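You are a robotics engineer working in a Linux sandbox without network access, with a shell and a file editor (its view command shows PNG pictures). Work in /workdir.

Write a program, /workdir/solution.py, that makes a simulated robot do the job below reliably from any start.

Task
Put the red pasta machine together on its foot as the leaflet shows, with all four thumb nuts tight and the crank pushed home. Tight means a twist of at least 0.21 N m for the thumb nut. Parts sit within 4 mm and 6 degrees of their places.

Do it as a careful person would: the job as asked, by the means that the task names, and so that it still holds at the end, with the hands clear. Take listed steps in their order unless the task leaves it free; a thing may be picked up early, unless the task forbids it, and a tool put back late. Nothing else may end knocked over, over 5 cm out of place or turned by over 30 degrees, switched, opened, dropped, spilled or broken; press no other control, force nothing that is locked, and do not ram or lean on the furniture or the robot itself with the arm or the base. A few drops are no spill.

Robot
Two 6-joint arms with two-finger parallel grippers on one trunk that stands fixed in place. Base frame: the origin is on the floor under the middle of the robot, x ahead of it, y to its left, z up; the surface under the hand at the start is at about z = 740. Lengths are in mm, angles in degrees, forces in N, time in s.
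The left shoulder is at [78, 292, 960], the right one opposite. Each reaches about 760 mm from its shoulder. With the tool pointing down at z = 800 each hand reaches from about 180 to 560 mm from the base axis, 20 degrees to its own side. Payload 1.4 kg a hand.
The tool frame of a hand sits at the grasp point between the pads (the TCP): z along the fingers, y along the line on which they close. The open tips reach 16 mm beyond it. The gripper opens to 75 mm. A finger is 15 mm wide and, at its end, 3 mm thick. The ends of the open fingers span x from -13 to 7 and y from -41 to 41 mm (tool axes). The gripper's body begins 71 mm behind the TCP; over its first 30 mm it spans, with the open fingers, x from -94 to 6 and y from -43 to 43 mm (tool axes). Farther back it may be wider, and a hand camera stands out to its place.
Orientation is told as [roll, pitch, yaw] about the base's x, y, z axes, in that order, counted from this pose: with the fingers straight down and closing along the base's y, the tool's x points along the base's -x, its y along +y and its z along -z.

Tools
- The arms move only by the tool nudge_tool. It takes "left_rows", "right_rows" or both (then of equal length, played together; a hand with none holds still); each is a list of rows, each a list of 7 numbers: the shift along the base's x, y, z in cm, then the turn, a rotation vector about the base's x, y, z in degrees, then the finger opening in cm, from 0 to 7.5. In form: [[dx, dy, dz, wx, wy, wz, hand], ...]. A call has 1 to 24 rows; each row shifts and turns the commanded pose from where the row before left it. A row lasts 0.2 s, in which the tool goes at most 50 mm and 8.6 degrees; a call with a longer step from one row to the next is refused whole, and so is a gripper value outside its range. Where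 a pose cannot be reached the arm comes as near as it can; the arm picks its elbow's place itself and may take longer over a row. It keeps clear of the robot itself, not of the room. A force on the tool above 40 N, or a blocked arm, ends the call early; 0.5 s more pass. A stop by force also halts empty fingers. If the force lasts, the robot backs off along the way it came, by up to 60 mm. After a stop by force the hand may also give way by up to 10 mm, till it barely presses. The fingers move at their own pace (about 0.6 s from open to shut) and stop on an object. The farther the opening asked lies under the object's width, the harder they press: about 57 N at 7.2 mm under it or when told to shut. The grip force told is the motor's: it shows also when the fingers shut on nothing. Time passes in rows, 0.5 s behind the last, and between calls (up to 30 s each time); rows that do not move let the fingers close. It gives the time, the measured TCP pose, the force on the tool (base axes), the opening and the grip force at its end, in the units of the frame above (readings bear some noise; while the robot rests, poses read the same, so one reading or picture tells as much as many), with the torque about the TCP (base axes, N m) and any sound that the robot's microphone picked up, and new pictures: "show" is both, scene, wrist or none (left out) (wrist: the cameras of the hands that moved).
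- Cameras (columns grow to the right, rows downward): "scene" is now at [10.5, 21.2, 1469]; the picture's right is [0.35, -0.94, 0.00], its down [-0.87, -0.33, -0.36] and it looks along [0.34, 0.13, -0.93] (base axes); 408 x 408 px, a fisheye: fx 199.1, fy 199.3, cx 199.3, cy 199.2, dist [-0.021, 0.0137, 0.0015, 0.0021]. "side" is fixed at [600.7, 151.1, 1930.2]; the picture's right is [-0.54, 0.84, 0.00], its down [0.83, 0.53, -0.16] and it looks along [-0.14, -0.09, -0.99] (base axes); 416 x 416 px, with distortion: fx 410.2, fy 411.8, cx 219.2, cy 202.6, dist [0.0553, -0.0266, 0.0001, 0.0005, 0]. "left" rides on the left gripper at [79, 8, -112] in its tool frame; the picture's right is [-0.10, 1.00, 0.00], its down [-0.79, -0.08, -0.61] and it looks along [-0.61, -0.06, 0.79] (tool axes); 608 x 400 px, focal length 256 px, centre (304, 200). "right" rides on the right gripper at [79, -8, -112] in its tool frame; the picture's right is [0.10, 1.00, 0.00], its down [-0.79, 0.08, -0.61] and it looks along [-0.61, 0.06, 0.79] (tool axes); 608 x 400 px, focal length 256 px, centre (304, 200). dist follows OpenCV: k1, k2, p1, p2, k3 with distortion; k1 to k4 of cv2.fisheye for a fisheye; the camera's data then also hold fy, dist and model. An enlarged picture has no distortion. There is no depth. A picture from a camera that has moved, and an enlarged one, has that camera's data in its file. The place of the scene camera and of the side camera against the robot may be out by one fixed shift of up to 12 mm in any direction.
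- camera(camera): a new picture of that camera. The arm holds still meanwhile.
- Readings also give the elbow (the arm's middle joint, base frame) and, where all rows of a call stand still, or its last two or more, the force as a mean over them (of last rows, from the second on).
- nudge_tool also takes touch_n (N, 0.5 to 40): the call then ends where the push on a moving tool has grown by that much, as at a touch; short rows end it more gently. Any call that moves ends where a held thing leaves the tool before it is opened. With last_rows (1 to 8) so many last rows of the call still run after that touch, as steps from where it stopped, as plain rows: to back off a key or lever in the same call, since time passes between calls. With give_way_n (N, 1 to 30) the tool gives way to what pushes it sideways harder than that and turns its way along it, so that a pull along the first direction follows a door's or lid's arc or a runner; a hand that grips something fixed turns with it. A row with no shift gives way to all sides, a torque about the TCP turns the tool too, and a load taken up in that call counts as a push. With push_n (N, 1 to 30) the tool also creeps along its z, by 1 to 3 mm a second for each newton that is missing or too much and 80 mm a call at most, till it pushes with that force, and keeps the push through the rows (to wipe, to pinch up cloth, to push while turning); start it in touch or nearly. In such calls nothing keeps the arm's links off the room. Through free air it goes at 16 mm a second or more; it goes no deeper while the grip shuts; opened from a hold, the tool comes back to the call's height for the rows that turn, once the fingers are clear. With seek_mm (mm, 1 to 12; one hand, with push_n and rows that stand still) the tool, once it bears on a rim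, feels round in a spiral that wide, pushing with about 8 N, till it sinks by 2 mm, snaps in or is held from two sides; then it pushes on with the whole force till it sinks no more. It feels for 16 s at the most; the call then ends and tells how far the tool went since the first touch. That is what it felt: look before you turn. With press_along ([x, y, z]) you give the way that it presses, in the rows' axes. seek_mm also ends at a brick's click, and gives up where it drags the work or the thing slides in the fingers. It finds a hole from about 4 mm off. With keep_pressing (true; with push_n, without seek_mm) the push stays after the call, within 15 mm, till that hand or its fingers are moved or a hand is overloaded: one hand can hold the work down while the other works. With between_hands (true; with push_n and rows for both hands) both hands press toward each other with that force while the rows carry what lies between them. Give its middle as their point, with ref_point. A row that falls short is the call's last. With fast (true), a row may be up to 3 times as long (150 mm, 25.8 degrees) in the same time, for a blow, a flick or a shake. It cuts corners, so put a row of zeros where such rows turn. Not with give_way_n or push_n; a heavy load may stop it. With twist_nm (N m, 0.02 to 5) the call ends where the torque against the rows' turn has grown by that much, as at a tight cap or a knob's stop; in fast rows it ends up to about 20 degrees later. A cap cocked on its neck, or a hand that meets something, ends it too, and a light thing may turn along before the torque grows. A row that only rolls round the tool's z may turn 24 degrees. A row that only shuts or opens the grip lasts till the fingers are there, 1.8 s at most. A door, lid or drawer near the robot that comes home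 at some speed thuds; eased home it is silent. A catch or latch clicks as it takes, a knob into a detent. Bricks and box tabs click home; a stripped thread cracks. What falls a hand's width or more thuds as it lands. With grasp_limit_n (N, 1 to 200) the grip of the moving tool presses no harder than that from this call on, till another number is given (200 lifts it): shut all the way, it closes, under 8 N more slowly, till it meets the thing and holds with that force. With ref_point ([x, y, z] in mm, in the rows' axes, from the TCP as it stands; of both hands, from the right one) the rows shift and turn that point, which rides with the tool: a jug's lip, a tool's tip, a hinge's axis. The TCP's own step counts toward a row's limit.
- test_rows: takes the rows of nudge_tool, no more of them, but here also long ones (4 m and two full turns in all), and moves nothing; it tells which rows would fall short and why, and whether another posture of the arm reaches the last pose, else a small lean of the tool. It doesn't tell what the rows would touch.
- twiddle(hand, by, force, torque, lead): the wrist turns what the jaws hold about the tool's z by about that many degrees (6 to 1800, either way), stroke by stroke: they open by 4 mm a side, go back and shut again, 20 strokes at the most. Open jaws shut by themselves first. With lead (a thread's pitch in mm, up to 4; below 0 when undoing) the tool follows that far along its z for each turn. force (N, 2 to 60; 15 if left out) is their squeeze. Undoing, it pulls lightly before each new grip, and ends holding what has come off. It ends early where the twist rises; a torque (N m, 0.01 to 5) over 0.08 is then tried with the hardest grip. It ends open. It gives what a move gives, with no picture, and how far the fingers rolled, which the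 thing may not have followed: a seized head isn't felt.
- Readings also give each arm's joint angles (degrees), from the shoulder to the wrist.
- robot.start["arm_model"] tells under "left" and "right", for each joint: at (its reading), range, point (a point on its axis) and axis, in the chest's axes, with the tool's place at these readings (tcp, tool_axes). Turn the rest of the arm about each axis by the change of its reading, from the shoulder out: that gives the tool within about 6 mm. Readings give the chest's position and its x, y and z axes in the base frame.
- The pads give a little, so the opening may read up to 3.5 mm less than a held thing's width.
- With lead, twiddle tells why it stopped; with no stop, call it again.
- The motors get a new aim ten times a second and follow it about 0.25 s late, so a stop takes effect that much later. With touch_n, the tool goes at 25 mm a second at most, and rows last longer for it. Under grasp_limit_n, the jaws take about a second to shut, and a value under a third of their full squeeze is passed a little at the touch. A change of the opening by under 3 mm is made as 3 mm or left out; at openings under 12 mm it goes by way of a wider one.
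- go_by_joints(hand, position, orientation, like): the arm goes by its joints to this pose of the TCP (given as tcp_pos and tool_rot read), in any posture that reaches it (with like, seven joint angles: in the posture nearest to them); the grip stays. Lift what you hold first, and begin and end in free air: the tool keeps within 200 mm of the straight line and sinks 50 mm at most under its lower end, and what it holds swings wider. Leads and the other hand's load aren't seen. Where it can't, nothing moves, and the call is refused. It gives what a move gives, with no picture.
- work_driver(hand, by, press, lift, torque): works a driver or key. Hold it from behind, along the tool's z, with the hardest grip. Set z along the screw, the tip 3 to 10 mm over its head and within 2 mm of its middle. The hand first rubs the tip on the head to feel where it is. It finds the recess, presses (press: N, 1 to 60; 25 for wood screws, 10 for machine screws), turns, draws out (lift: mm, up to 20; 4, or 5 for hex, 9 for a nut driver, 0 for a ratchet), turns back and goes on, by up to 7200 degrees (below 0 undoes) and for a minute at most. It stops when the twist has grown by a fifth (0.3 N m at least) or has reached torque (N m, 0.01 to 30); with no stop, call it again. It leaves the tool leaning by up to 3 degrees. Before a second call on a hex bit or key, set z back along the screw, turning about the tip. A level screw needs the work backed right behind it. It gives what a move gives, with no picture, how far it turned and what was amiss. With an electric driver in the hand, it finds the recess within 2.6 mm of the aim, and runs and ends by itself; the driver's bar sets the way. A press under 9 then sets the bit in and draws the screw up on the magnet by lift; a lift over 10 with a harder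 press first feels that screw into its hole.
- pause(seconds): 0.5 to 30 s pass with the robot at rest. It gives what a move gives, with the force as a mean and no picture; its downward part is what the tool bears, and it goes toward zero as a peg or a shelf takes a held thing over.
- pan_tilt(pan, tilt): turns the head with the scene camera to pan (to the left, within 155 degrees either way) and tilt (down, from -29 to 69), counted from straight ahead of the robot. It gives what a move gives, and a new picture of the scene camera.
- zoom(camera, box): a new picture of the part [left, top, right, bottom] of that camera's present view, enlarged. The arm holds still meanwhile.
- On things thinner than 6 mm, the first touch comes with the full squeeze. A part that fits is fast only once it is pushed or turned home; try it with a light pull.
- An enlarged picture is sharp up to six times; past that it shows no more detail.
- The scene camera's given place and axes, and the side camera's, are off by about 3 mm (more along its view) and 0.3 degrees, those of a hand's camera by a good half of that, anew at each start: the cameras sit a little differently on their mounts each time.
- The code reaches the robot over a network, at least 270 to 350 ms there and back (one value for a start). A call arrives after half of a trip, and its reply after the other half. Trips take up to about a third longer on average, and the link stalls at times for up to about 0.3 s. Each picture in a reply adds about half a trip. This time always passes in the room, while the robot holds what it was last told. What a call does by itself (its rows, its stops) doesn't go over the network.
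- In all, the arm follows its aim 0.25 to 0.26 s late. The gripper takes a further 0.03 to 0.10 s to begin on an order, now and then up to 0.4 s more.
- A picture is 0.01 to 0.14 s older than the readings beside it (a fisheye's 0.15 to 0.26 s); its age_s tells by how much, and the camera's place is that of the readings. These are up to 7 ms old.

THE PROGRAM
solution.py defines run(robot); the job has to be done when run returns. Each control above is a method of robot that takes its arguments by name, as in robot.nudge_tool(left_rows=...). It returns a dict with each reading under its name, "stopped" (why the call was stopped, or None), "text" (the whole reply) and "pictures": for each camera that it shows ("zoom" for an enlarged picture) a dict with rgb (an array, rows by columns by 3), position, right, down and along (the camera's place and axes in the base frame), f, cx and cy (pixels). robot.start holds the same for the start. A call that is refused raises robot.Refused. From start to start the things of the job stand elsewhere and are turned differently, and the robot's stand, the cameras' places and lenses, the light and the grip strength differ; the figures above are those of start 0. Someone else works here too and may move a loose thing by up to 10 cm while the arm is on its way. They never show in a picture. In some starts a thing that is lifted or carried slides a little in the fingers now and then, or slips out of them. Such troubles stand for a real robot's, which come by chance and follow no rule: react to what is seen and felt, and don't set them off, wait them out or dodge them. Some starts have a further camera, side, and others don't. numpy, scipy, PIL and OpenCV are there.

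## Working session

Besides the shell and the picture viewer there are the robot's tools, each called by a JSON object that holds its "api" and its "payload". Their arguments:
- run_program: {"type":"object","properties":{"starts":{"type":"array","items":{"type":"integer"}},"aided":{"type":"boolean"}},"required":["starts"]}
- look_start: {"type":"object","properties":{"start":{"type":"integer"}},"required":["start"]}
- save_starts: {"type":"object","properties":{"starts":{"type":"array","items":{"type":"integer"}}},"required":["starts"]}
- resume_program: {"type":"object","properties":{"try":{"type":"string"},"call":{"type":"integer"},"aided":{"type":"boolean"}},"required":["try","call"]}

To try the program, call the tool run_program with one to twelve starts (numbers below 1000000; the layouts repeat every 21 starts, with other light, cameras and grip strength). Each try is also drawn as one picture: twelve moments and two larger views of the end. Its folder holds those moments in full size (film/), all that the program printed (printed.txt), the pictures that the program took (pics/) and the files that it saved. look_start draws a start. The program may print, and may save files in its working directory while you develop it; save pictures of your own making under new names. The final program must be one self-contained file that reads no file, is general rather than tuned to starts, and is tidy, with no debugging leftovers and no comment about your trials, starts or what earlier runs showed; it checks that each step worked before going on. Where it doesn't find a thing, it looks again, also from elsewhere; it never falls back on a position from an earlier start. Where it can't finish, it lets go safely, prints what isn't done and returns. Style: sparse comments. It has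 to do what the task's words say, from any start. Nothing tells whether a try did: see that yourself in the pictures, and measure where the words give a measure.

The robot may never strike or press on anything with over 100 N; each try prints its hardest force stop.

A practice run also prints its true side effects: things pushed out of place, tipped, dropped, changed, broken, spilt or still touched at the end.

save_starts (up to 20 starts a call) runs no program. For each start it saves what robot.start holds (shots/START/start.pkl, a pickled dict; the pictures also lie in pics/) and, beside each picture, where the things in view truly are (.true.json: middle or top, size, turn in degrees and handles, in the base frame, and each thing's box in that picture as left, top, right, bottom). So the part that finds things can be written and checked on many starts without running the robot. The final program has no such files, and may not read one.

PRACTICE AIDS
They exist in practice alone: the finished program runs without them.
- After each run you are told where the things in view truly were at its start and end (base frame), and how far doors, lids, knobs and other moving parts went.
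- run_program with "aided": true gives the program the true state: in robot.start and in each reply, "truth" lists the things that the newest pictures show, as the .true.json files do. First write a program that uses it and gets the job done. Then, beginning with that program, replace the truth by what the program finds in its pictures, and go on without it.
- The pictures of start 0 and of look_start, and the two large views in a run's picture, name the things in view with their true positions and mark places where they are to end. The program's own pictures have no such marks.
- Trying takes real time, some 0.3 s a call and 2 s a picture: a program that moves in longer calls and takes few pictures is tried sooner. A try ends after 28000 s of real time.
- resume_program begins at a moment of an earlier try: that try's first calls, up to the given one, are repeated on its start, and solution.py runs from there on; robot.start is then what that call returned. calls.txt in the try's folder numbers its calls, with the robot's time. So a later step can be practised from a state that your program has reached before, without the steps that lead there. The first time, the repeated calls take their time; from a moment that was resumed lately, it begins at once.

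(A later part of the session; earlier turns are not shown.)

```bash
cd /workdir && sed -n 1,300p src/g_plan.py
```

```text
# ---------------------------------------------------------------- grasps

PINCH = np.array([-1.0, 0.0, 9.0])
LENS, GAZE = np.array([79.0, 0.0, -112.0]), np.array([-0.61, 0.0, 0.79])
HANDLE = np.array([0.0, -30.0, -58.4])
X, Y, Z = EYE


def finger_balls():
    """Balls that fill a finger: centre, radius and the margin to keep."""
    balls = []
    for z in (14.5, 11.5, 8, 4, -1, -7, -14, -23, -34, -46, -58):
        far, inner, outer = (np.interp(-z, -FINGER[:, 0], FINGER[:, i]) for i in (1, 2, 3))
        r = (outer - inner) / 2
        count = int((FINGER_EDGE - far - 2 * r) / (1.6 * r + 2)) + 2
        balls += [(x, inner + r, z, r, 0.04 * (14.5 - z)) for x in np.linspace(far + r, FINGER_EDGE - r, count)]
    return np.array(balls)


FINGER_BALLS = finger_balls()
# Link, centre and radius with the margin to keep.
ARM_BALLS = np.array([(6, x, y, -77, 17) for x in np.linspace(-83, -5, 5) for y in np.linspace(-34, 34, 5)]
                     + [(6, -44, 0, z, 36) for z in (-105, -130, -155)] + [(6, -84, 0, -95, 20), (6, 85, 0, -120, 24)]
                     + [(6, x, 0, -122, 13) for x in (0, 18, 36, 54)]
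                     + [(4, 0, 0, 0, 46), (3, 70, 0, -74, 50), (3, 60, 0, -30, 48), (3, 0, 0, 0, 50), (2, 0, 0, 0, 55)]
                     + [(2, x, 0, 60, 48) for x in (40, 90, 140, 190)] + [(1, 0, 0, z, 52) for z in (80, 140, 200)], float)


def carried(places, points):
    """Points as each of an array of poses carries them."""
    return np.einsum('nij,kj->nki', places[:, :3, :3], points, optimize=True) + places[:, None, :3, 3]


def finger_centres(tools, widths):
    sides = [carried(tools, FINGER_BALLS[:, :3] * (1, s, 1)) + (s * widths / 2 * tools[:, :3, 1].T).T[:, None] for s in BOTH]
    return np.concatenate(sides, 1)


def sites(kind):
    """Where a part can be pinched: point, closing axis, width, cost, and whether that serves only to fetch it."""
    def signed(*values):
        return sorted({s * v for v in values for s in BOTH})

    def around(point, axis, width, cost, step=15, rough=False):
        return [(point, rot(axis * a) @ X, width, cost, rough) for a in range(0, 180, step)]

    if kind in FRAMES:
        return ([((x, 0, z), Y, 22, abs(x) / 12 + (z > 50), abs(x) > 35) for x in signed(0, 16, 30, 47) for z in (54, 47)]
                + [((x, 0, 31), Y, 22, 4, True) for x in signed(47)]
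                + [((0, 19, 30), X, 32 if kind == 'dial frame' else 22, 5, True), ((0, -2, 31), Z, 62, 5, False)])
    if kind == 'chute':
        return [((0, y, z), X, 52, abs(y) / 12 + z - 9, abs(y) > 45) for y in signed(0, 20, 40, 58) for z in (8, 9.5, 11)]
    if kind == 'scraper':
        return ([((0, y, z), X, 4, abs(y) / 20 + z / 3 - 3, abs(y) > 50) for y in signed(0, 20, 40, 66) for z in (10, 12)]
                + [((x, y, 7.5), Z, 15, 5, False) for x in signed(3) for y in signed(0, 40)])
    if kind == 'bearing':
        return ([((x, 0, z), Y, 14, 1.5 * (x == 0) + z / 4 - 5, False) for x in signed(0, 6.5) for z in (21, 24)]
                + [((0, 0, z), X, 23, 2, False) for z in (12, 22)] + [((0, 0, 6), Y, 14, 2, False), ((0, 0, 15), Z, 30, 4, True)])
    if kind == 'roller':
        return [s for y in signed(0, 14, 35, 62) for s in around((0, y, 0), Y, 25, abs(y) / 7, 12, abs(y) > 20)]
    if kind == 'yoke':
        return ([((x, 0, 24.5), Y, 22, abs(x) / 12, abs(x) > 35) for x in signed(0, 16, 30, 47)]
                + [((x, 0, 26.4), Z, 11, 5, False) for x in signed(14)])
    if kind == 'nut':
        return around((0, 0, 12), Z, 27.5, 0) + [((0, 0, 8.5), Z, 17, 3, True)]
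    if kind == 'hopper':
        return ([((0, y, z), Y, 3.2, 1, False) for y in signed(71.7) for z in (24, 28)]
                + [((0, y, 33), X, 58.8, 1 + abs(y) / 20, False) for y in signed(0, 25, 50)]
                + [((s * 25.2, y, 28), ry(s * 20) @ X, 2.6, 3 + abs(y) / 25, False) for s in BOTH for y in signed(0, 40)])
    return (around((0, -9, 0), Y, 20, 2, 15, True) + around(HANDLE, Y, 19.2, 1, 10) + around(HANDLE - 16 * Y, Y, 19.2, 2, 10)
            + [((0, -7.5, z), Y, 4.7, 2, True) for z in (-20, -32)])


class Grasps:
    """Tool poses in a part's frame that pinch it without touching it elsewhere."""

    def __init__(self, kind):
        rows = []
        for point, axis, width, cost, rough in sites(kind):
            first = unit(np.cross(axis, Z if abs(axis[2]) < 0.999 else Y))
            backs = (0,) if kind == 'chute' else (0, 3)
            for along, y, back in itertools.product([rot(axis * a) @ first for a in range(0, 360, 9)], (axis, -axis), backs):
                turn = np.c_[np.cross(y, along), y, along]
                rows.append((pose(turn, point - turn @ PINCH - back * along), width, cost + back / 2, rough))
        tools, widths, costs, rough = map(np.array, zip(*rows))
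        free = (SHAPES[kind].distance(finger_centres(tools, widths + 4)) > np.tile(FINGER_BALLS[:, 3], 2) + 0.3).all(1)
        near = ARM_BALLS[ARM_BALLS[:, 0] == 6]
        free &= (SHAPES[kind].distance(carried(tools, near[:, 1:4])) > near[:, 4]).all(1)
        if kind == 'scraper':
            ends = carried(np.linalg.inv(tools), np.array([(0, -83, 7), (0, 83, 7)])) - LENS
            costs = costs + 4 * ~((unit(ends) @ GAZE > 0.82) & (ends[..., 0] > -70)).any(1)
        self.tools, self.widths, self.costs, self.rough = tools[free], widths[free], costs[free], rough[free]
        self.grips, self.spans = self.tools, self.widths

    def slanted(self, shape, reached):
        """The same grips, taken at a slant: the part turns as the pads close on it."""
        angles = np.array([(a, b) for a in (0, -15, 15, -29, 29, -42, 42) for b in (0, -20, 20, -40, 40) if 0 < np.hypot(a, b) < 52])
        tools = self.tools[:, None] @ np.array([nudged(np.eye(4), (0, 0, 0, a, 0, b), PINCH) for a, b in angles])
        i, j = np.nonzero(reached(tools))
        tools, spans, caught = tools[i, j], np.full(len(i), np.inf), np.zeros((len(i), 2), bool)
        pads = np.tile((FINGER_BALLS[:, 2] < 10) & (FINGER_BALLS[:, 2] > -8), 2)
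        for extra in np.arange(44, -8, -4):
            gaps = shape.distance(finger_centres(tools, (self.widths[i] + extra).clip(0))) - np.tile(FINGER_BALLS[:, 3], 2)
            spans = np.where((gaps.min(1) > -0.3) & ((extra == 44) | (spans == self.widths[i] + extra + 4)), self.widths[i] + extra, spans)
            caught |= (pads & (gaps < -0.5)).reshape(len(i), 2, -1).any(2)
        good = caught.all(1) & (spans < 68)
        other, i, j = copy.copy(self), i[good], j[good]
        other.tools, other.spans, other.grips, other.widths = tools[good], spans[good], self.tools[i], self.widths[i]
        other.costs, other.rough = self.costs[i] + 2 + (norm(angles[j] * (1, 0.7), axis=1) / 13) ** 2, np.ones(len(i), bool)
        return other


def way_out(tools):
    """The steepest way up that keeps the fingers in their planes."""
    y = tools[..., :3, 1]
    return unit(UP - y * y[..., 2:] - 0.05 * tools[..., :3, 2])


def raised(tools, by):
    tools = tools.copy()
    tools[..., :3, 3] += by
    return tools


# ---------------------------------------------------------------- planning

ROOMY, HOVER, OTHER_ARM = 10.0, 45.0, 265.0
PARK = np.array([-8.0, -25, 108, 75, 90, 0])
ALOFT = np.array([-6.0, -25, 100, 25, 90, 0])


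class Target:
    """A pose to bring a part to, from so far along a direction; the hand may have to shift on from there."""

    def __init__(self, place, cost=0.0, entry=30.0, way=UP, seat=None, turned=False, onward=None):
        self.place, self.cost, self.entry, self.way = place, cost, entry, way
        self.seat, self.final, self.turned, self.onward = seat, seat is not None, turned, onward

    def gate(self):
        return shifted(self.place, (self.entry - 14) * self.way)

    def adopt(self, place, axis):
        """Takes over how a part is turned about an axis round which it looks the same."""
        turn = pose(rot(axis * (rotvec(inv(self.place) @ place) @ axis)))
        self.place, self.seat = self.place @ turn, self.seat @ turn


class Move:
    """A pinch, told in the part's frame, and where the part goes with it."""

    def __init__(self, arm, grasps, index, gap, target, cost):
        self.arm, self.gap, self.target, self.cost = arm, gap, target, cost
        self.tool, self.grip, self.rough = grasps.tools[index], grasps.grips[index], grasps.rough[index]
        self.width, self.span = grasps.widths[index], grasps.spans[index]


def stroke_costs(wrist, reached):
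    """The cost of a short stroke from each of the evenly turned poses along the last axis, going clockwise."""
    free, steps = reached, 0
    for k in range(1, 11):
        free = free & np.roll(reached & (np.abs(wrist - np.roll(wrist, -1, -1)) < 60), k, -1)
        steps = steps + free
    return np.where(steps >= 3, 0.6 * (10 - steps), np.inf)


class Planner:
    def __init__(self, bench, arms):
        self.bench, self.arms, self.known = bench, arms, {}

    def grasps(self, kind):
            self.known[kind] = Grasps(kind)
        return self.known[kind]

    def clearance(self, centres, radii, but=(), cap=ROOMY, table=True):
        """The least gap, up to cap, between each row of balls and the room."""
        points, radii = centres.reshape(-1, 3), np.broadcast_to(radii, centres.shape[:2]).ravel()
        above = points[:, 2] - TABLE_Z - radii
        gaps = np.minimum(cap, above + np.minimum(3, 3 * above + 2)) if table else np.full(len(points), float(cap))
        for normal, level in self.bench.walls:
            gaps = np.minimum(gaps, level - 5 - points @ normal - radii)
        x, y, z = points.T.copy()
        for shape, place in self.bench.bodies(but) + [(TRUNK, np.eye(4))]:
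            corners = apply(place, shape.corners)
            low, high, reach = corners.min(0), corners.max(0), radii + cap
            i = np.flatnonzero((z - reach < high[2]) & (y - reach < high[1]) & (y + reach > low[1]))
            i = i[(x[i] - reach[i] < high[0]) & (x[i] + reach[i] > low[0])]
            local = apply(inv(place), points[i])
            for piece in shape.pieces if len(i) else []:
                j = np.flatnonzero(np.maximum(piece.low - local, local - piece.high).max(1) < reach[i])
                gaps[i[j]] = np.minimum(gaps[i[j]], piece.distance(local[j]) - radii[i[j]])
        return gaps.reshape(centres.shape[:2]).min(1)

    def arm_clearance(self, arm, q, widths, but=(), cap=ROOMY, load=None):
        """The same for an arm in each of the postures q, its fingers at each of the widths, with a load in its hand."""
        links = arm.links(q)
        centres = [carried(links[k], ARM_BALLS[ARM_BALLS[:, 0] == k, 1:4]) for k in (6, 4, 3, 2, 1)]
        centres += [finger_centres(links[6], w + np.zeros(len(q))) for w in widths]
        radii = np.r_[ARM_BALLS[:, 4], np.tile(FINGER_BALLS[:, 3] + FINGER_BALLS[:, 4], 2 * len(widths))]
        if load is not None:
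            centres, radii = centres + [carried(links[6], load)], np.r_[radii, np.full(len(load), 2.0)]
        centres = np.concatenate(centres, 1)
        return np.minimum(self.clearance(centres, radii, but, cap), (centres[..., 1] * arm.side - radii).min(1) + OTHER_ARM)

    def route(self, arm, goal, opening):
        """The corners of a way through joint space that keeps clear of the room."""
        held = [arm.held] if arm.held else []
        load = apply(arm.in_hand, arm.held.shape.at[::len(arm.held.shape.at) // 90]) if held else None
        widths, nodes = {arm.width, max(opening, arm.width)}, [arm.q, goal]
        for q in nodes[:2]:
            tool = arm.tool(q)
            back = unit((arm.tool(PARK)[:3, 3] - tool[:3, 3]) * (1, 1, 0))
            options = [arm.joints(shifted(tool, up * UP + pull * back)) for up, pull in ((45, 0), (100, 15), (160, 70))]
            options += [q - (0, a, 0, 0, 0, 0) for a in (7, 18)] + [np.r_[q[0], PARK[1:k], q[k:]] for k in (4, 6)]
            nodes += [option for option in options if slack(option) > 2]
        nodes = np.array(nodes + [PARK])
        ends = arm.tool(nodes[:2])[:, :3, 3]
        rooms = self.arm_clearance(arm, nodes[:2], widths, held, 28, load)
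        costs = norm((nodes[:, None] - nodes) * (8, 8, 7, 6, 5, 5), axis=2) / 40 + 3
        checked = set()
        while True:
            before, way = dijkstra(costs, indices=1, return_predecessors=True)[1], [0]
            while way[-1] != 1:
                way.append(before[way[-1]])
            fresh = {tuple(sorted(edge)) for edge in zip(way, way[1:])} - checked
            if not fresh:
                return nodes[way[1:]]
            for a, b in fresh:
                path = np.array(arm.sweep(nodes[a], nodes[b], 14))
                away = norm(arm.tool(path)[:, None, :3, 3] - ends, axis=2)
                lack = (rooms - 2 + 0.25 * away).min(1).clip(None, 28) - self.arm_clearance(arm, path, widths, held, 28, load)
                costs[a, b] = costs[b, a] = costs[a, b] + 3 * lack.max().clip(0)
            checked |= fresh

    def strain(self, arm, tools, away, elbow=30, least=2.5):
        """Postures for tool poses, and how awkward they are there and a way off; inf out of reach."""
        q, off = arm.joints(tools), arm.joints(raised(tools, away))
        spare = np.minimum(slack(q), slack(off) + 1)
        with np.errstate(invalid='ignore'):
            cost = ((14 - spare).clip(0) / 3 + (50 - q[..., 2]).clip(0) / 10 + (np.abs(q[..., 4] - 90) / 50) ** 4
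                    + (np.degrees(np.arccos(-tools[..., 2, 2].clip(-1, 1))) / 36) ** 2)
            return q, np.where((spare > least) & (np.abs(q[..., 4] - 90) < 76) & (q[..., 2] > elbow), cost, np.inf)

    def picks(self, arm, thing, place, grasps, among):
        """The cost of each of these grasps on a part at a place, and how far the fingers may stand off it."""
        tools, widths = place @ grasps.tools[among], grasps.spans[among]
        q, cost = self.strain(arm, tools, HOVER * way_out(tools))
        gaps, i = np.zeros(len(among)), np.flatnonzero(np.isfinite(cost))
        if len(i):
            room = self.arm_clearance(arm, q[i], [widths[i], widths[i] + 6], [thing], 6)
            cost[i] += np.where(room > 0.5, 5 / room.clip(0.5), np.inf)
            i = i[room > 0.5]
            gaps[i] = 3
        if len(i):
            tips = finger_centres(tools[i], np.minimum(widths[i] + 18, 75))
            wide = self.clearance(tips, np.tile(FINGER_BALLS[:, 3], 2), [thing], 3, False) > 2.5
            gaps[i[wide]], cost[i[~wide]] = 9, cost[i[~wide]] + 2
        if len(i) and grasps.tools is not grasps.grips:
            swung = carried(tools[i] @ np.linalg.inv(grasps.grips[among[i]]), thing.shape.at[::len(thing.shape.at) // 40])
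            cost[i] += 6 * (self.clearance(swung, 0, [thing], 3, False) < 2)
        return cost + grasps.costs[among], gaps

    def drops(self, arm, thing, grips, widths, costs, targets, limit=np.inf, leeway=0.0, enough=1):
        """The cost of each pair of a grip and a target; room for the hand is checked till enough cheap ones are found."""
        places, away = np.array([t.place for t in targets]), np.array([t.way * t.entry for t in targets])
        tools = places[None] @ grips[:, None]
        q, cost = self.strain(arm, tools, away, 46 - 8 * leeway, 5.5 - 1.5 * leeway)
        postures = [q]
        if targets[0].final:
            cost = cost + (6 * (tools[..., 2, :3] @ GAZE + 0.5).clip(0)) ** 2
        if targets[0].turned:
            cost = cost + stroke_costs(q[..., 5], np.isfinite(cost))
        if targets[0].onward is not None:
            q, more = self.strain(arm, raised(tools, np.array([t.onward for t in targets])), HOVER * UP, 35, 4 - leeway)
            postures, cost = postures + [q], cost + more / 4
        cost = (cost + costs[:, None] + [t.cost for t in targets]).ravel()
        order, total = np.argsort(cost)[:8000], np.full(len(cost), np.inf)
        for start in range(0, len(order), 200):
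            i = order[start:start + 200]
            i = i[cost[i] + 0.8 < min(limit, np.sort(total)[:enough][-1])]
            if not len(i):
                break
            width = widths[i // len(targets)]
            room = leeway + np.min([self.arm_clearance(arm, q.reshape(-1, 6)[i], [width, width + 5], [thing], 6) for q in postures], 0)
            total[i] = cost[i] + np.where(room > 0.3, 5 / room.clip(0.3), np.inf)
        return np.where(total < limit, total, np.inf).reshape(len(grips), -1)

    def best_target(self, arm, targets, leeway=2.0):
        """The best of the targets for the part in a hand, if it can reach any."""
        if not targets:
            return None
        costs = self.drops(arm, arm.held, inv(arm.in_hand)[None], np.array([arm.width + 2]), np.zeros(1), targets, leeway=leeway)
        return targets[np.argmin(costs)] if np.isfinite(costs).any() else None

    def pickable(self, thing, grasps, place):
        """Per arm, the grasps that it can take on a part at a place: indices, costs and finger gaps."""
        among, options = np.flatnonzero((place @ grasps.tools)[:, 2, 2] < -0.1), {}
        for arm in self.arms:
```

```bash
cd /workdir && sed -n 300,580p src/g_plan.py
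```

```text
        for arm in self.arms:
            cost, gaps = self.picks(arm, thing, place, grasps, among)
            cost += thing.shunned(arm, grasps.tools[among])
            i = np.argsort(cost)[:np.isfinite(cost).sum()]
            if len(i):
                options[arm] = among[i], cost[i], gaps[i]
        return options

    def hardship(self, thing, place):
        """How hard a part at a place will be to pinch once the machine stands."""
        self.bench.fixtures['machine'] = Thing('machine', self.bench.foot.place)
        options = self.pickable(thing, self.grasps(thing.kind), place)
        del self.bench.fixtures['machine']
        return min((costs[0] for _, costs, _ in options.values()), default=np.inf)

    def best_move(self, thing, grasps, options, targets, most=2000):
        best = None
        for arm, (among, costs, gaps) in options.items():
            i = np.flatnonzero(~(grasps.rough[among] & targets[0].final))[:most]
            if len(i):
                total = self.drops(arm, thing, grasps.grips[among[i]], grasps.widths[among[i]], costs[i], targets,
                                   best.cost if best else np.inf)
                g, t = np.unravel_index(np.argmin(total), total.shape)
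                if np.isfinite(total[g, t]):
                    best = Move(arm, grasps, among[i[g]], gaps[i[g]], targets[t], total[g, t])
        return best

    def spots(self, thing, rests, count=140):
        """Free places on the table's near part to set a part down at."""
        shape, yaws = thing.shape, range(0, 360, 30)
        turned = np.array([self.bench.rested(shape, rz(a) @ r, np.zeros(3)) for r in rests for a in yaws])
        grid = np.mgrid[280:500:25, -500:501:25, :1].reshape(3, -1).T
        places = np.concatenate([raised(turned, at) for at in grid[self.bench.on_table(grid, 35)]])
        points = carried(places, shape.at[::len(shape.at) // 40])
        room = np.where(self.bench.on_table(points, 15).all(1), self.clearance(points, 0, [thing], 45, False), 0)
        room[(self.bench.floor(points) > TABLE_Z).any(1)] = 0
        room = np.minimum(room, self.bench.foot.shape.distance(apply(inv(self.bench.foot.place), points)).min(1) / 1.6)
        places, room = places[room > 14], room[room > 14]
        chosen = np.argsort(-room - 35 * RANDOM.random(len(room)))
        return [Target(places[i], 60 / room[i]) for i in chosen[:count * 4]]

    def finishing_costs(self, thing, goals, spots):
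        """What it would cost to take a part from each spot to its goal, going by reach alone at the spot."""
        grasps, places = self.grasps(thing.kind), np.array([s.place for s in spots])
        best = np.full(len(spots), np.inf)
        for arm in self.arms:
            among = np.flatnonzero(~grasps.rough)
            costs = self.drops(arm, thing, grasps.tools[among], grasps.widths[among], grasps.costs[among], goals, 30, 0, 1000).min(1)
            i = np.argsort(costs)[:min(np.isfinite(costs).sum(), 150)]
            if len(i):
                tools = places[:, None] @ grasps.tools[among[i]]
                low = carried(tools.reshape(-1, 4, 4), LOWEST)[..., 2].min(1).reshape(tools.shape[:2]) < TABLE_Z + 0.7
                best = np.minimum(best, (self.strain(arm, tools, HOVER * UP)[1] + costs[i] + np.where(low, np.inf, 0)).min(1))
        return best

    def waystations(self, thing, goals):
        """Spots to set a part down at, each with what it would still cost from there."""
        nearest = nearest_rest(thing)
        spots = self.spots(thing, [RESTS[thing.kind][0]] + [nearest] * (nearest is not RESTS[thing.kind][0]))
        left = self.finishing_costs(thing, goals, spots) if spots else np.array([])
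        good = np.array([s.place for s, cost in zip(spots, left) if np.isfinite(cost)])
        for spot, cost in zip(spots, left):
            if np.isinf(cost):
                apart = (3 - np.einsum('nij,ij->n', good[:, :3, :3], spot.place[:3, :3])
                         + norm(good[:, :3, 3] - spot.place[:3, 3], axis=1) / 150).min() if len(good) else 0
                cost = 25 + 3 * apart
            spot.cost += cost
        return spots

    def stroke(self, nut):
        """The arm and the tool poses of the longest stroke that turns a nut clockwise on its stud."""
        best = (0, None, None)
        for arm, tilt in itertools.product(self.arms, range(-54, 55, 9)):
            turns = [rz(a) @ ry(tilt) @ DOWN for a in range(0, -720, -6)]
            tools = np.array([pose(turn, apply(nut.place, (0, 0, 12)) - turn @ PINCH) for turn in turns])
            q, cost = self.strain(arm, tools, -10 * UP, 40, 8)
            free = np.isfinite(cost)
            if free.any():
                free[free] = self.arm_clearance(arm, q[free], [28, 48], [nut], 6) > 0.5
            first = 0
            for i in np.flatnonzero(free):
                first = first if i and free[i - 1] and np.abs(q[i] - q[i - 1]).max() < 25 else i
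                start = max(first, i - 32)
                worth = (i - start) / (1 + cost[start:i + 1].mean() / 12)
                best = max(best, (worth, arm, tools[start:i + 1]), key=lambda b: b[0])
        if not best[0]:
            raise Trouble('the nut cannot be turned')
        return best[1:]

    def pushing_grip(self, crank, seat):
        """The arm and the grip on the crank's hub with which it is best pushed in."""
        grasps, push, best = self.grasps('crank'), np.r_[seat[:3, 1], 0, 0, 0], (np.inf, None, None)
        among = np.flatnonzero(norm(carried(grasps.tools, PINCH[None])[:, 0, ::2], axis=1) < 4)
        for arm in self.arms:
            costs = self.picks(arm, crank, seat, grasps, among)[0] / 3 + crank.shunned(arm, grasps.tools[among])
            for i in np.flatnonzero(np.isfinite(costs)):
                q = arm.joints(seat @ grasps.tools[among[i]])
                cost = costs[i] + 100 * np.abs(torques(arm.side, q, seat[:3, 3], push)[3:]).max() + (16 - slack(q)).clip(0)
                best = min(best, (cost, arm, grasps.tools[among[i]]), key=lambda b: b[0])
        if best[1] is None:
            raise Trouble('the crank cannot be pushed')
        return best[1:]

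    def plan(self, thing, goals, aside=False):
        """The next move for a part: to its goal or, where that is out of reach or awkward, to a better place."""
        grasps = self.grasps(thing.kind)
        options = self.pickable(thing, grasps, thing.place)
        direct = None if aside else self.best_move(thing, grasps, options, goals)
        if direct and direct.cost < 13 + 6 * (thing.moves + (thing.kind == 'crank')):
            return direct
        moves, tiers = [direct], [(grasps, options)]
        if min((costs[0] for _, costs, _ in options.values()), default=np.inf) > 14 and thing.kind not in ROUND:
            grasps = grasps.slanted(thing.shape, lambda tools: self.within_reach(thing.place @ tools))
            tiers.append((grasps, self.pickable(thing, grasps, thing.place)))
        spots = any(options for _, options in tiers) and self.waystations(thing, goals)
        moves += [self.best_move(thing, grasps, options, spots, 120) for grasps, options in tiers if spots]
        return min(filter(None, moves), key=lambda move: move.cost + move.target.final * (3 - 6 * thing.moves), default=None)

    def within_reach(self, tools):
        low = carried(tools.reshape(-1, 4, 4), LOWEST)[..., 2].min(1).reshape(tools.shape[:-2]) < TABLE_Z
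        return ~low & np.any([np.isfinite(self.strain(arm, tools, HOVER * UP)[1]) for arm in self.arms], 0)

    def slide_room(self, thing, shifts):
        points = apply(thing.place, thing.shape.at[::len(thing.shape.at) // 60]) + shifts[:, None]
        return np.where(self.bench.on_table(points, 20).all(1), self.clearance(points, 0, [thing], 40, False), -np.inf)

    def slides(self, thing):
        """Ways over the table to where a part is easier to pinch, best first: a cost and the shifts along each."""
        shifts = np.mgrid[-210:121:15, -270:271:15, :1].reshape(3, -1).T
        start, room = np.argmin(norm(shifts, axis=1)), self.slide_room(thing, shifts)
        free, toll, apart = room > min(4, room[start] - 0.5), 1 + 15 / room.clip(1), norm(shifts[:, None] - shifts, axis=2)
        far, before = dijkstra((apart < 22) * np.outer(free, free) * apart * (toll + toll[:, None]) / 60, indices=start,
                               return_predecessors=True)
        x, y, _ = (thing.middle() + shifts).T
        least, rated = far + 20 / room.clip(2) + (np.hypot(x - 60, np.abs(y) - 300) - 560).clip(0) / 12, []
        ends = [i for i in np.argsort(least) if np.isfinite(least[i]) and i != start and not (shifts[i] % 30).any()]
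        for end in ends[:120]:
            if sum(cost < least[end] + 8 for cost, _ in rated) > 2:
                break
            way = [end]
            while way[-1] != start:
                way.append(before[way[-1]])
            rated.append((least[end] + 1.5 * self.hardship(thing, shifted(thing.place, shifts[end])), shifts[way[::-1]]))
        return sorted((r for r in rated if np.isfinite(r[0])), key=lambda r: r[0])

    def drag(self, thing):
        """How to begin sliding a part to a better place: cost, arm, tool pose at the touch, and shift."""
        best, place = (np.inf, None, None, None), thing.place
        for cost, way in self.slides(thing)[:8]:
            touches, at = [], 0
            while at < len(way) - 1 and cost < best[0]:
                thing.place, options = shifted(place, way[at]), []
                for to in sorted({min(at + k, len(way) - 1) for k in (8, 5, 3, 2, 1)}, reverse=True):
                    if not options or min(o[0] for o in options) > 16:
                        options.append((*self.touch(thing, way[to] - way[at]), to))
                *touch, at = min(options, key=lambda o: o[0] - o[4])
                cost, touches = cost + 3 + touch[0], touches + [touch]
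            thing.place = place
            if cost < best[0]:
                best = (cost, *touches[0][1:])
        return best

    def touch(self, thing, shift):
        """How to slide a part straight along under the shut fingers."""
        shape, middle, way, best = thing.shape, thing.middle(), unit(shift), (np.inf, None, None, shift)
        room = self.slide_room(thing, np.linspace(0, 1, 15)[:, None] * shift)
        if room.min() < min(3, room[0] - 1):
            return best
        half = (shape.high - shape.low) / 2 * (np.abs(thing.place[2, :3]) < 0.7)
        sizes = [np.linspace(-h + 6, h - 6, 2 * int(min(h / 12, 2)) + 1) if h > 14 else [0] for h in half]
        tops, options = apply(thing.place, shape.middle + np.array(list(itertools.product(*sizes)))), []
        if thing.kind == 'nut':
            tops = [middle + 6 * rz(a) @ way for a in (180, 120, -120, 60, -60)]
        for top in tops:
            under = [depth_along([thing.body()], top + 100 * UP + a * way, -UP[None])[0] for a in (0, 1)]
            if np.isfinite(under).all():
                cost = norm(np.cross(top - middle, way)) / 6 + max(0, (middle - top) @ way - 6) / 8 + 12 * max(0, under[1] - under[0])
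                options.append((cost, top + (100 - under[0]) * UP))
        for (cost, point), arm in itertools.product(sorted(options, key=lambda o: o[0]), self.arms):
            if cost + 4 < best[0]:
                strain, tool = self.fingertip(arm, thing, point, shift)
                best = min(best, (cost + strain, arm, tool, shift), key=lambda b: b[0])
        return best

    def fingertip(self, arm, thing, point, shift):
        """The best way for an arm to hold its shut fingers on a point and on along a shift, and its cost."""
        heading = np.degrees(np.arctan2(point[1] - 300 * arm.side, point[0] - 60))
        turns = rz(heading) @ FINGERTIP_TURNS
        corners = np.einsum('nij,kj->nki', turns, [(x, y, 16) for x in (-6, 6) for y in (-2.8, 2.8)])
        weights = np.exp(-corners[..., 2:] + corners[..., 2:].min(1, keepdims=True))
        tools = np.tile(np.eye(4), (len(turns), 1, 1))
        tools[:, :3, :3], tools[:, :3, 3] = turns, point - np.sum(corners * weights, 1) / weights.sum(1)
        cost = np.maximum(*[self.strain(arm, raised(tools, at), 25 * UP, 26, 2)[1] for at in (0 * shift, shift)])
        i = np.argsort(cost)[:min(np.isfinite(cost).sum(), 300)]
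        room = np.full(len(i), 6.0)
        for at, but in [(share * shift, [thing]) for share in (0, 1, 0.5, 0.25, 0.75)] + [(8 * UP, [])]:
            if len(i):
                room = np.minimum(room, self.arm_clearance(arm, arm.joints(raised(tools[i], at)), [0], but, 6))
                i, room = i[room > 0.5], room[room > 0.5]
        cost = cost[i] + 8 / room
        return (cost.min(), tools[i[np.argmin(cost)]]) if len(i) else (np.inf, None)


FINGERTIP_TURNS = np.array([ry(-lean) @ rx(roll) @ rz(spin) @ DOWN for lean in [0, 12, 22, 31, *range(38, 66, 3)]
                            for roll in range(-36, 37, 12) for spin in range(-110, 111, 20)])
RANDOM = np.random.default_rng(1)
# The corners of the hand that can be lowest.
LOWEST = np.array([(6, 0, 16), (-6, 0, 16), (-25, 0, -5), (-65, 0, -38), (-100, 0, -62), (110, 0, -105)], float)


# ---------------------------------------------------------------- the leaflet's steps

# Per part: how far from its seat it meets narrow places, with how much it feels along x and y at each,
# and how closely it has to be aimed at the first.
GATES = {'dial frame': ({105: (1, 1)}, (1.2, 1.2, 1, 2, 2, 1.5)), 'crank frame': ({105: (1, 1)}, (1.2, 1.2, 1, 2, 2, 1.5)),
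         'chute': ({62: (0.4, 1), 4: (1, 0.4)}, (2, 1.0, 1, 2.5, 3, 1.2)),
         'scraper': ({22: (1, 0.4), 12: (0.5, 1)}, (1.1, 1.2, 1, 0.7, 4, 0.5)),
         'bearing': ({10: (1, 1)}, (1.0, 1.0, 1, 2.5, 2.5, 1.5)),
         'roller': ({18: (1, 0.6), 6.4: (0.4, 1)}, (1.3, 1.0, 1, 1.5, 8, 0.8)),
         'yoke': ({43: (1, 1)}, (1.2, 1.2, 1, 2, 2, 1.5)), 'nut': ({11: (1, 1)}, (0.8, 0.8, 1, 2.5, 2.5, 20)),
         'hopper': ({9: (1, 1)}, (1.3, 1.3, 1, 1.5, 3, 0.9)), 'crank': ({21.4: (1, 1)}, (1.2, 1, 1.2, 2, 10, 2))}


ROUND = {'nut': Z, 'roller': Y, 'crank': Y}


def misfit(thing, seat):
    """How far a part is from its seat; 1 is as far as may be."""
    off = offset(inv(seat) @ thing.place, np.eye(4))
    off[3:] *= 1 - ROUND.get(thing.kind, 0)
    return max(norm(thing.middle() - apply(seat, thing.shape.middle)) / 3.2, norm(off[3:]) / 5)


def lead_ins(kind):
    """Ways into a close fit, told at its gate: the pose to land in, then stages of pose, sideways wrench and rows.

    Held askew, the part dips a corner in, and is pushed along till the walls line it up."""
    def dipped(turn, corner, at):
        return pose(turn, at - turn @ corner)

    ways = []
    for a, b in itertools.product(BOTH, BOTH) if kind == 'bearing' else ():
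        first = dipped(ry(4.5 * a) @ rx(-6.5 * b), (11.5 * a, 7 * b, 0), (9.9 * a, 5.4 * b, -1.3))
        push = np.array([2.4 * a, 2.4 * b, 0, 0, 0, 0])
        ways.append((first, [(shifted(first, (2 * a, 2 * b, -2.5)), push, 9), (pose(EYE, -5 * UP), push / 2, 5)]))
    for a in BOTH if kind == 'scraper' else ():
        first, push = dipped(ry(22 * a), (2 * a, 0, 0), (0, 0, -0.5)), np.array([2.0 * a, 0, 0, 0, 0, 0])
        ways.append((first, [(shifted(first, (1.5 * a, 0, -3)), push, 7), (pose(EYE, (0.5 * a, 0, -5)), push / 2, 8)]))
    return ways


def goals_for(kind, seat):
    """The poses in which a part sits right, or from which it drops or swings into its seat."""
    entry = max(GATES[kind][0]) + 14
    if kind == 'crank':
        turned = {a: seat @ pose(ry(a)) for a in range(-110, 111, 10)}
        return [Target(place, abs(a) / 14, entry, -seat[:3, 1], place,
                       onward=apply(turned[np.clip(a, -30, 30)], HANDLE) - apply(place, HANDLE)) for a, place in turned.items()]
    turns = [rz(a) for a in range(0, 360, 15 if kind == 'nut' else PERIOD.get(kind, 360))]
    if kind == 'roller':
        turns = [turn @ ry(a) for turn in turns for a in range(-60, 61, 12)]
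    drops = {'chute': (0, 2, 4, 6), 'roller': (0, 6, 12)}.get(kind, (0,))
    return [Target(seat @ pose(turn, drop * UP), drop / 3, entry - drop, UP, seat @ pose(turn), kind == 'nut')
            for turn in turns for drop in drops]


STEPS = [[('dial frame', (0, STUD_Y, 0), 0), ('crank frame', (0, -STUD_Y, 0), 180)],
         [('chute', (0, 0, 0), 0)],
         [('scraper', (a * ROLLER_X, 0, 40), 0) for a in (1, -1)],
         [('bearing', (a * ROLLER_X, b * STUD_Y, 52), 0) for a in (1, -1) for b in BOTH],
         [('roller', (a * ROLLER_X, 0, 68.1), 0) for a in (1, -1)],
         [('yoke', (0, b * STUD_Y, FRAME_TOP), 0) for b in BOTH],
         [('nut', (a * STUD_X, b * STUD_Y, YOKE_TOP), 0) for a in (1, -1) for b in BOTH],
         [('hopper', (0, 0, YOKE_TOP - 8.2), 0)],
         [('crank', (0, -110, 30), 0)]]
```

```bash
cd /workdir && cat src/h_eyes.py
```

```text
# ---------------------------------------------------------------- looking

class Eyes:
    """Takes pictures and reads from them where the arms, the machine and the parts are."""

    def __init__(self, robot, bench, arms):
        self.robot, self.bench, self.arms = robot, bench, arms
        self.whole, self.head_shift = None, np.eye(4)

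    def overview(self):
        """The whole table through the head camera, enlarged piece by piece."""
        whole = self.whole = self.robot.pan_tilt(pan=0, tilt=55)['pictures']['scene']
        pixels = to_pixels(whole, [(x, y, TABLE_Z) for x in (215, 500, 870) for y in (-700, 0, 700)])
        low, high, tile = pixels.min(0), pixels.max(0), whole['rgb'].shape[1] / 5
        xs, ys = (np.linspace(a, b - tile, int(np.ceil((b - a) / (0.9 * tile) - 0.1))) for a, b in zip(low, high))
        tiles = [self.robot.zoom(camera='scene', box=[*map(float, (x, y, x + tile, y + tile))])['pictures']['zoom']
                 for x in xs for y in ys]
        return View(stitched(whole, tiles), picture_place(whole))

    def survey(self):
        view = self.overview()
        told = view.place
        self.bench.survey(view)
        self.head_shift = view.place @ inv(told)

    def look(self, arm, points=None, margin=12.0):
        """A picture from a hand's camera, enlarged to the points if there are any."""
        size = arm.lens.size
        low, high = np.zeros(2), size
        if points is not None:
            arm.lens.place = arm.camera()
            pixels, margin = arm.lens.pixels(points), margin * arm.lens.scale(points.mean(0))
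            low, high = (pixels.min(0) - margin).clip(0, size), (pixels.max(0) + margin).clip(0, size)
        span = size * np.clip(((high - low) / size).max(), 0.2, 1)
        low = ((low + high - span) / 2).clip(0, size - span)
        picture = self.robot.zoom(camera=arm.name, box=[*map(float, low), *map(float, low + span)])['pictures']['zoom']
        arm.note_picture(picture)
        return View(picture, arm.camera())

    def machine(self):
        return [self.bench.foot.body()] + [t.body() for t in self.bench.things if t.fitted]

    def loose(self, arm):
        return [t.body() for t in self.bench.things if not t.fitted] + arm.gripper()

    def anchor(self, arm, view):
        """Sets the arm's error right by the machine in a picture; tells whether that worked."""
        bodies, screens, start = self.machine(), self.loose(arm), np.eye(4)
        shape, place = bodies[0]
        centre = apply(place, shape.middle)
        doubt = 4 * arm.doubt(centre) + spread(EYE, 1, 1, 1, 0.3, 0.3, 0.3)
        off = np.sqrt(np.trace(doubt[:3, :3])) / 2
        if off > 6:
            view.classify().hide(arm.gripper())
            start = view.locate(shape, place, 4 * off, (-24, -12, 0, 12, 24), (-8, -4, 0, 4, 8)) @ inv(place)
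            screens = arm.gripper()
        first = int(np.clip(2.5 * off * view.scale(centre), 7, 16))
        fit = view.fit(bodies, doubt, screens, start, (first,) * (1 + (off > 6)) + (first * 2 // 3, 5, 4))
        if fit.quality < 0.72:
            others = [view.fit(bodies, doubt, screens, shifted(fit.motion, s * step), (14, 9, 5, 4))
                      for step in (view.place[:3, :3] * (4, 4, 7)).T for s in BOTH]
            fit = max([fit] + others, key=lambda f: f.quality + 0.04 * (f is fit))
        self.note(view, 'anchor', fit, bodies, screens)  # DEBUG
        if fit.quality < 0.4 or fit.count < 150:
            return False
        arm.learn(lambda error: arm.camera(error=error), inv(fit.motion) @ view.place, centre, fit.information)
        view.place = inv(fit.motion) @ view.place
        return True

    def glance(self, point):
        """The machine round a point through the head camera, whose place is set right by it."""
        at, half = to_pixels(self.whole, apply(inv(self.head_shift), point)), self.whole['rgb'].shape[1] / 12
        picture = self.robot.zoom(camera='scene', box=[*map(float, at - half), *map(float, at + half)])['pictures']['zoom']
        view = View(picture, self.head_shift @ picture_place(picture))
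        view.balls = np.array([(*apply(links[int(k)], centre), radius) for links in (arm.links() for arm in self.arms)
                               for k, *centre, radius in ARM_BALLS])
        screens = self.loose(self.arms[0]) + self.arms[1].gripper()
        fit = view.fit(self.machine(), spread(EYE, 2, 2, 2, 0.3, 0.3, 0.3), screens, reaches=(7, 5, 4))
        self.note(view, 'glance', fit, self.machine(), screens)  # DEBUG
        if fit.quality > 0.4 and fit.count > 200:
            self.head_shift, view.place = inv(fit.motion) @ self.head_shift, inv(fit.motion) @ view.place
        return view

    def gauge_fingers(self, arm, view):
        """Learns how the camera sits on the hand from the fingers in its picture."""
        place_of = lambda error: nudged(arm.mount, error[9:15])
        view.place, fingers = place_of(arm.error), arm.gripper(np.eye(4))[:2]
        fit = view.fit(fingers, spread(EYE, 2.5, 2.5, 2.5, 0.25, 0.25, 0.25), reaches=(16, 12, 8, 5, 4))
        self.note(view, 'fingers', fit, fingers, [])  # DEBUG
        if fit.quality > 0.3:
            arm.learn(place_of, inv(fit.motion) @ view.place, fit.centre, fit.information, (0.6, 0.5))

    def level(self, arm, view, thing, fit):
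        """A part that lies flat on the table tells how high and how upright the camera is."""
        flat = self.bench.rested(thing.shape, levelled(thing), thing.middle())
        off = offset(flat, thing.place)
        if norm(off[3:]) < 4 and abs(off[2]) < 14 and not self.bench.near_rack(thing.shape, thing.place):
            planar = fit.information[:, [0, 1, 5]]
            information = fit.information - planar @ np.linalg.solve(planar[[0, 1, 5]] + 1e-4 * EYE, planar.T)
            seen = flat @ inv(thing.place) @ view.place
            arm.learn(lambda error: arm.camera(error=error), seen, thing.middle(), information, (1.2, 0.8))
            thing.place, view.place = arm.camera() @ inv(view.place) @ thing.place, arm.camera()

    def spot(self, arm, thing, doubt):
        """Finds a loose part afresh within some mm of where it was; tells whether it is there."""
        bench = self.bench
        if bench.in_machine(thing):
            return self.fix(arm, thing)
        view = self.look(arm, apply(thing.place, thing.shape.corners), 12 + 2 * doubt)
        screens = bench.bodies([thing]) + arm.gripper()
        bench.prepare(view, screens)
        seen = bench.refind(view, thing, screens, doubt)
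        if doubt > 3 and (thing.upset or not seen.good or seen.quality < 0.62):
            others = [s for rest in RESTS[thing.kind] for s in bench.search(
                view, thing.kind, bench.turns(thing.kind, rest), view.pixels(thing.middle()), 30, screens, 3)]
            log('     others', [(round(s.score), round(s.outline), s.good, s.place[2, :3]) for s in [seen] + others])  # DEBUG
            seen = max([seen] + others, key=lambda s: s.good * (s.score + 6 * s.outline) * (1.15 if s is seen else 1))
        self.note_sighting(view, thing, [seen], screens)  # DEBUG
        if seen.good:
            thing.place, thing.upset = seen.place, False
            if doubt > 3:
                self.level(arm, view, thing, seen.fit)
                if thing.kind in FRAMES:
                    bench.tell_frames_apart(view, [thing], arm.gripper())
        return seen.good

    def weigh(self, views, thing, start, covariance, screens, first=10):
        """Fits a part from a start in one or two pictures: how much speaks for the outcome, the fit and the place."""
        fit = views[0].fit([(thing.shape, start)], covariance, screens, np.eye(4), (first, first * 2 // 3, 5, 4), *views[1:])
        place, rating = fit.motion @ start, 6 * (fit.quality - 0.4) * fit.count / views[0].scale(fit.centre)
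        if MAIN_MATERIAL[thing.kind] in (RED, BRASS, BLUE):
            rating += sum(view.classify().colour_fit((thing.shape, place), screens) for view in views) * min(1, 20 / thing.shape.radius) ** 0.5
        return rating, fit, place

    def gauge_load(self, arm, view, slip=1.0, head=None):
        """Measures how the part sits in the hand; tells whether it was seen there."""
        thing, tool = arm.held, view.place @ inv(arm.camera()) @ arm.tool()
        screens, pinch, across = arm.gripper(tool) + self.bench.bodies([thing]), apply(tool, PINCH), tool[:3, 1]
        reach = lever(apply(tool @ arm.in_hand, thing.shape.middle) - pinch)
        doubt = reach @ spread(tool, 2.5 * slip, 1.2, 2.5 * slip, 1.5 * slip, 4 * slip, 1.5 * slip) @ reach.T
        views, first = [view] + [head] * bool(head), int(np.clip(3 * slip * view.scale(pinch), 6, 18))
        rating, fit, place = self.weigh(views, thing, tool @ arm.in_hand, doubt, screens, first)
        for again in range(2):
            if fit.quality > 0.66 and (again or not head):
                break
            down = unit(np.cross(across, place[:3, np.argmax((thing.shape.high - thing.shape.low) * (1 - np.abs(across @ place[:3, :3])))]))
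            twists = [np.r_[s * a * np.cross(down, across) + b * down, 0, 0, 0] for s in BOTH
                      for a, b in ((4, 0), (8, 0), (14, 0), (20, 0), (0, 4 * s), (0, 8 * s), (6, 4), (6, -4)) if a < thing.shape.radius / 2]
            twists += [np.r_[0, 0, 0, s * a * across] for s in BOTH for a in (5, 10, 16, 24, 33, 45, 60)[:3 if fit.quality > 0.66 else 7]]
            other = max((self.weigh(views, thing, nudged(place, twist, pinch), doubt, screens, first) for twist in twists),
                        key=lambda o: o[0])
            if other[1].quality < 0.5 or other[0] < rating * (1.01 if head else 1.15):
                break
            rating, fit, place = other
        self.note(view, 'load', Fit(place @ inv(tool @ arm.in_hand), apply(tool @ arm.in_hand, thing.shape.middle), 0, fit.quality, fit.count), [(thing.shape, tool @ arm.in_hand)], screens)  # DEBUG
        if head: overlay(head, 'headload', [([(thing.shape, place)], (255, 255, 0))], screens)  # DEBUG
        if fit.quality < 0.4:
            return False
        arm.in_hand = inv(arm.tool()) @ place
        arm.carry()
        return True

    def fix(self, arm, thing):
        """Finds a part in or on the machine near where it is thought to be, with two cameras; tells whether it is there."""
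        view = self.look(arm, apply(thing.place, thing.shape.corners), 40)
        self.anchor(arm, view)
        views, screens = [view, self.glance(thing.middle())], self.bench.bodies([thing]) + arm.gripper()
        rating, fit, place = self.weigh(views, thing, thing.place, spread(EYE, 1.2, 1.2, 1.5, 1, 1, 1), screens)
        for size in (8, 5, 3):
            if fit.quality > 0.66:
                break
            turns = np.clip(size * 70 / thing.shape.radius * np.array([1, 2, 1]), 0, 35)
            starts = [nudged(place, RANDOM.normal(size=6) * np.r_[size, size, size, turns], apply(place, thing.shape.middle))
                      for _ in range(30)]
            doubt = spread(EYE, 5, 5, 5, 5, 8, 5)
            rough = sorted((self.weigh(views[1:], thing, start, doubt, screens, 12) for start in starts), key=lambda r: -r[0])
            other = max((self.weigh(views, thing, r[2], doubt, screens, 16) for r in rough[:8]), key=lambda r: r[0])
            rating, fit, place = other if other[0] > rating + 0.25 * abs(rating) else (rating, fit, place)
        self.note(view, 'fix', Fit(place @ inv(thing.place), thing.middle(), 0, fit.quality, fit.count), [thing.body()], screens)  # DEBUG
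        overlay(views[1], 'headfix', [([(thing.shape, place)], (255, 255, 0))], screens)  # DEBUG
        if fit.quality > 0.5:
            thing.place = place
        return fit.quality > 0.5

    def check_seat(self, arm, thing, seat):
        """Looks at a part that has been let go; tells whether it sits as it should."""
        thing.place, thing.fitted = seat, False
        if not self.fix(arm, thing):
            raise Lost(thing)
        if misfit(thing, seat) < 1:
            thing.place, thing.fitted = seat, True
        return thing.fitted

    def gauge_nut(self, arm, nut):
        """Measures how high a nut stands on its stud."""
        view = self.look(arm, apply(nut.place, nut.shape.corners), 28)
        self.anchor(arm, view)
        screens = self.bench.bodies([nut]) + arm.gripper()
        fits = [view.fit([nut.body()], spread(EYE, 0.6, 0.6, 2.5, 0.7, 0.7, 10), screens, shifted(np.eye(4), z * UP), (8, 5, 4))
                for z in (0, -1.5)]
        fit = max(fits, key=lambda f: f.quality)
        self.note(view, 'nut', fit, [nut.body()], screens)  # DEBUG
        if fit.quality < 0.33:
            raise Lost(nut)
        nut.place = shifted(nut.place, fit.twist[2] * UP)

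    def gauge_crank(self, arm, crank, seat):
        """Measures how far the crank stands out and how it hangs."""
        view = self.look(arm, apply(seat, crank.shape.corners), 40)
        self.anchor(arm, view)
        screens = self.bench.bodies([crank]) + arm.gripper()
        places = [seat @ pose(rx(out / 2) @ ry(a), (0, -out, 0)) for a in range(-24, 25, 6) for out in (0, 5, 10)]
        fits = [view.fit([(crank.shape, p)], spread(seat, 2, 2.5, 0.6, 1.5, 4, 1), screens, reaches=(10, 6, 4)) for p in places]
        fit, place = max(zip(fits, places), key=lambda r: (r[0].quality - 0.45) * r[0].count)
        self.note(view, 'crank', fit, [(crank.shape, place)], screens)  # DEBUG
        if fit.quality < 0.55:
            raise Lost(crank)
        crank.place = fit.motion @ place
        log('   crank', offset(inv(seat) @ crank.place, np.eye(4)), true_of('crank', crank.middle()))  # DEBUG
        return offset(inv(seat) @ crank.place, np.eye(4))

    def find_missing(self, view, screens, sway=0.0):
        for fallen in (False, True):
            if self.bench.missing():
                found = self.bench.discover(view, screens, sway, fallen)
                for thing in found:
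                    thing.upset = True
                log('   found', [(t.kind, t.middle(), t.place[2, :3]) for t in found], 'missing', self.bench.missing())  # DEBUG
        overlay(view, 'review', [(self.bench.bodies(), (255, 255, 0))], screens)  # DEBUG

    def review(self, view):
        """Forgets the loose parts that a picture doesn't show where they were."""
        bench = self.bench
        for thing in [t for t in bench.things if not t.fitted]:
            others = bench.bodies([thing])
            if view.inside(view.pixels(thing.middle()), 20):
                bench.prepare(view, others)
                seen = bench.settle(view, thing.kind, thing.place, others, 3)
                if seen.shown > 0.5 and not seen.good:
                    log('   forgot', thing.kind, thing.middle(), seen.agreement, seen.quality)  # DEBUG
                    bench.things.remove(thing)

    def look_round(self, arm):
        """Looks for the missing parts through a hand's camera, enlarging its picture piece by piece."""
        self.anchor(arm, self.look(arm))
        for corner in itertools.product((0, 0.275, 0.55), (0.1, 0.55)):
            box = np.r_[corner, np.add(corner, 0.45)] * np.tile(arm.lens.size, 2)
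            view = View(self.robot.zoom(camera=arm.name, box=box.tolist())['pictures']['zoom'], arm.camera())
            self.find_missing(view, arm.gripper(), 4)

    def look_over(self):
        view = self.overview()
        fit = view.fit(self.machine(), spread(EYE, 10, 10, 10, 0.4, 0.4, 0.4), reaches=(6, 4, 4),
                       start=inv(self.head_shift))
        view.place = inv(fit.motion) @ view.place
        self.review(view)
        self.find_missing(view, [])
```

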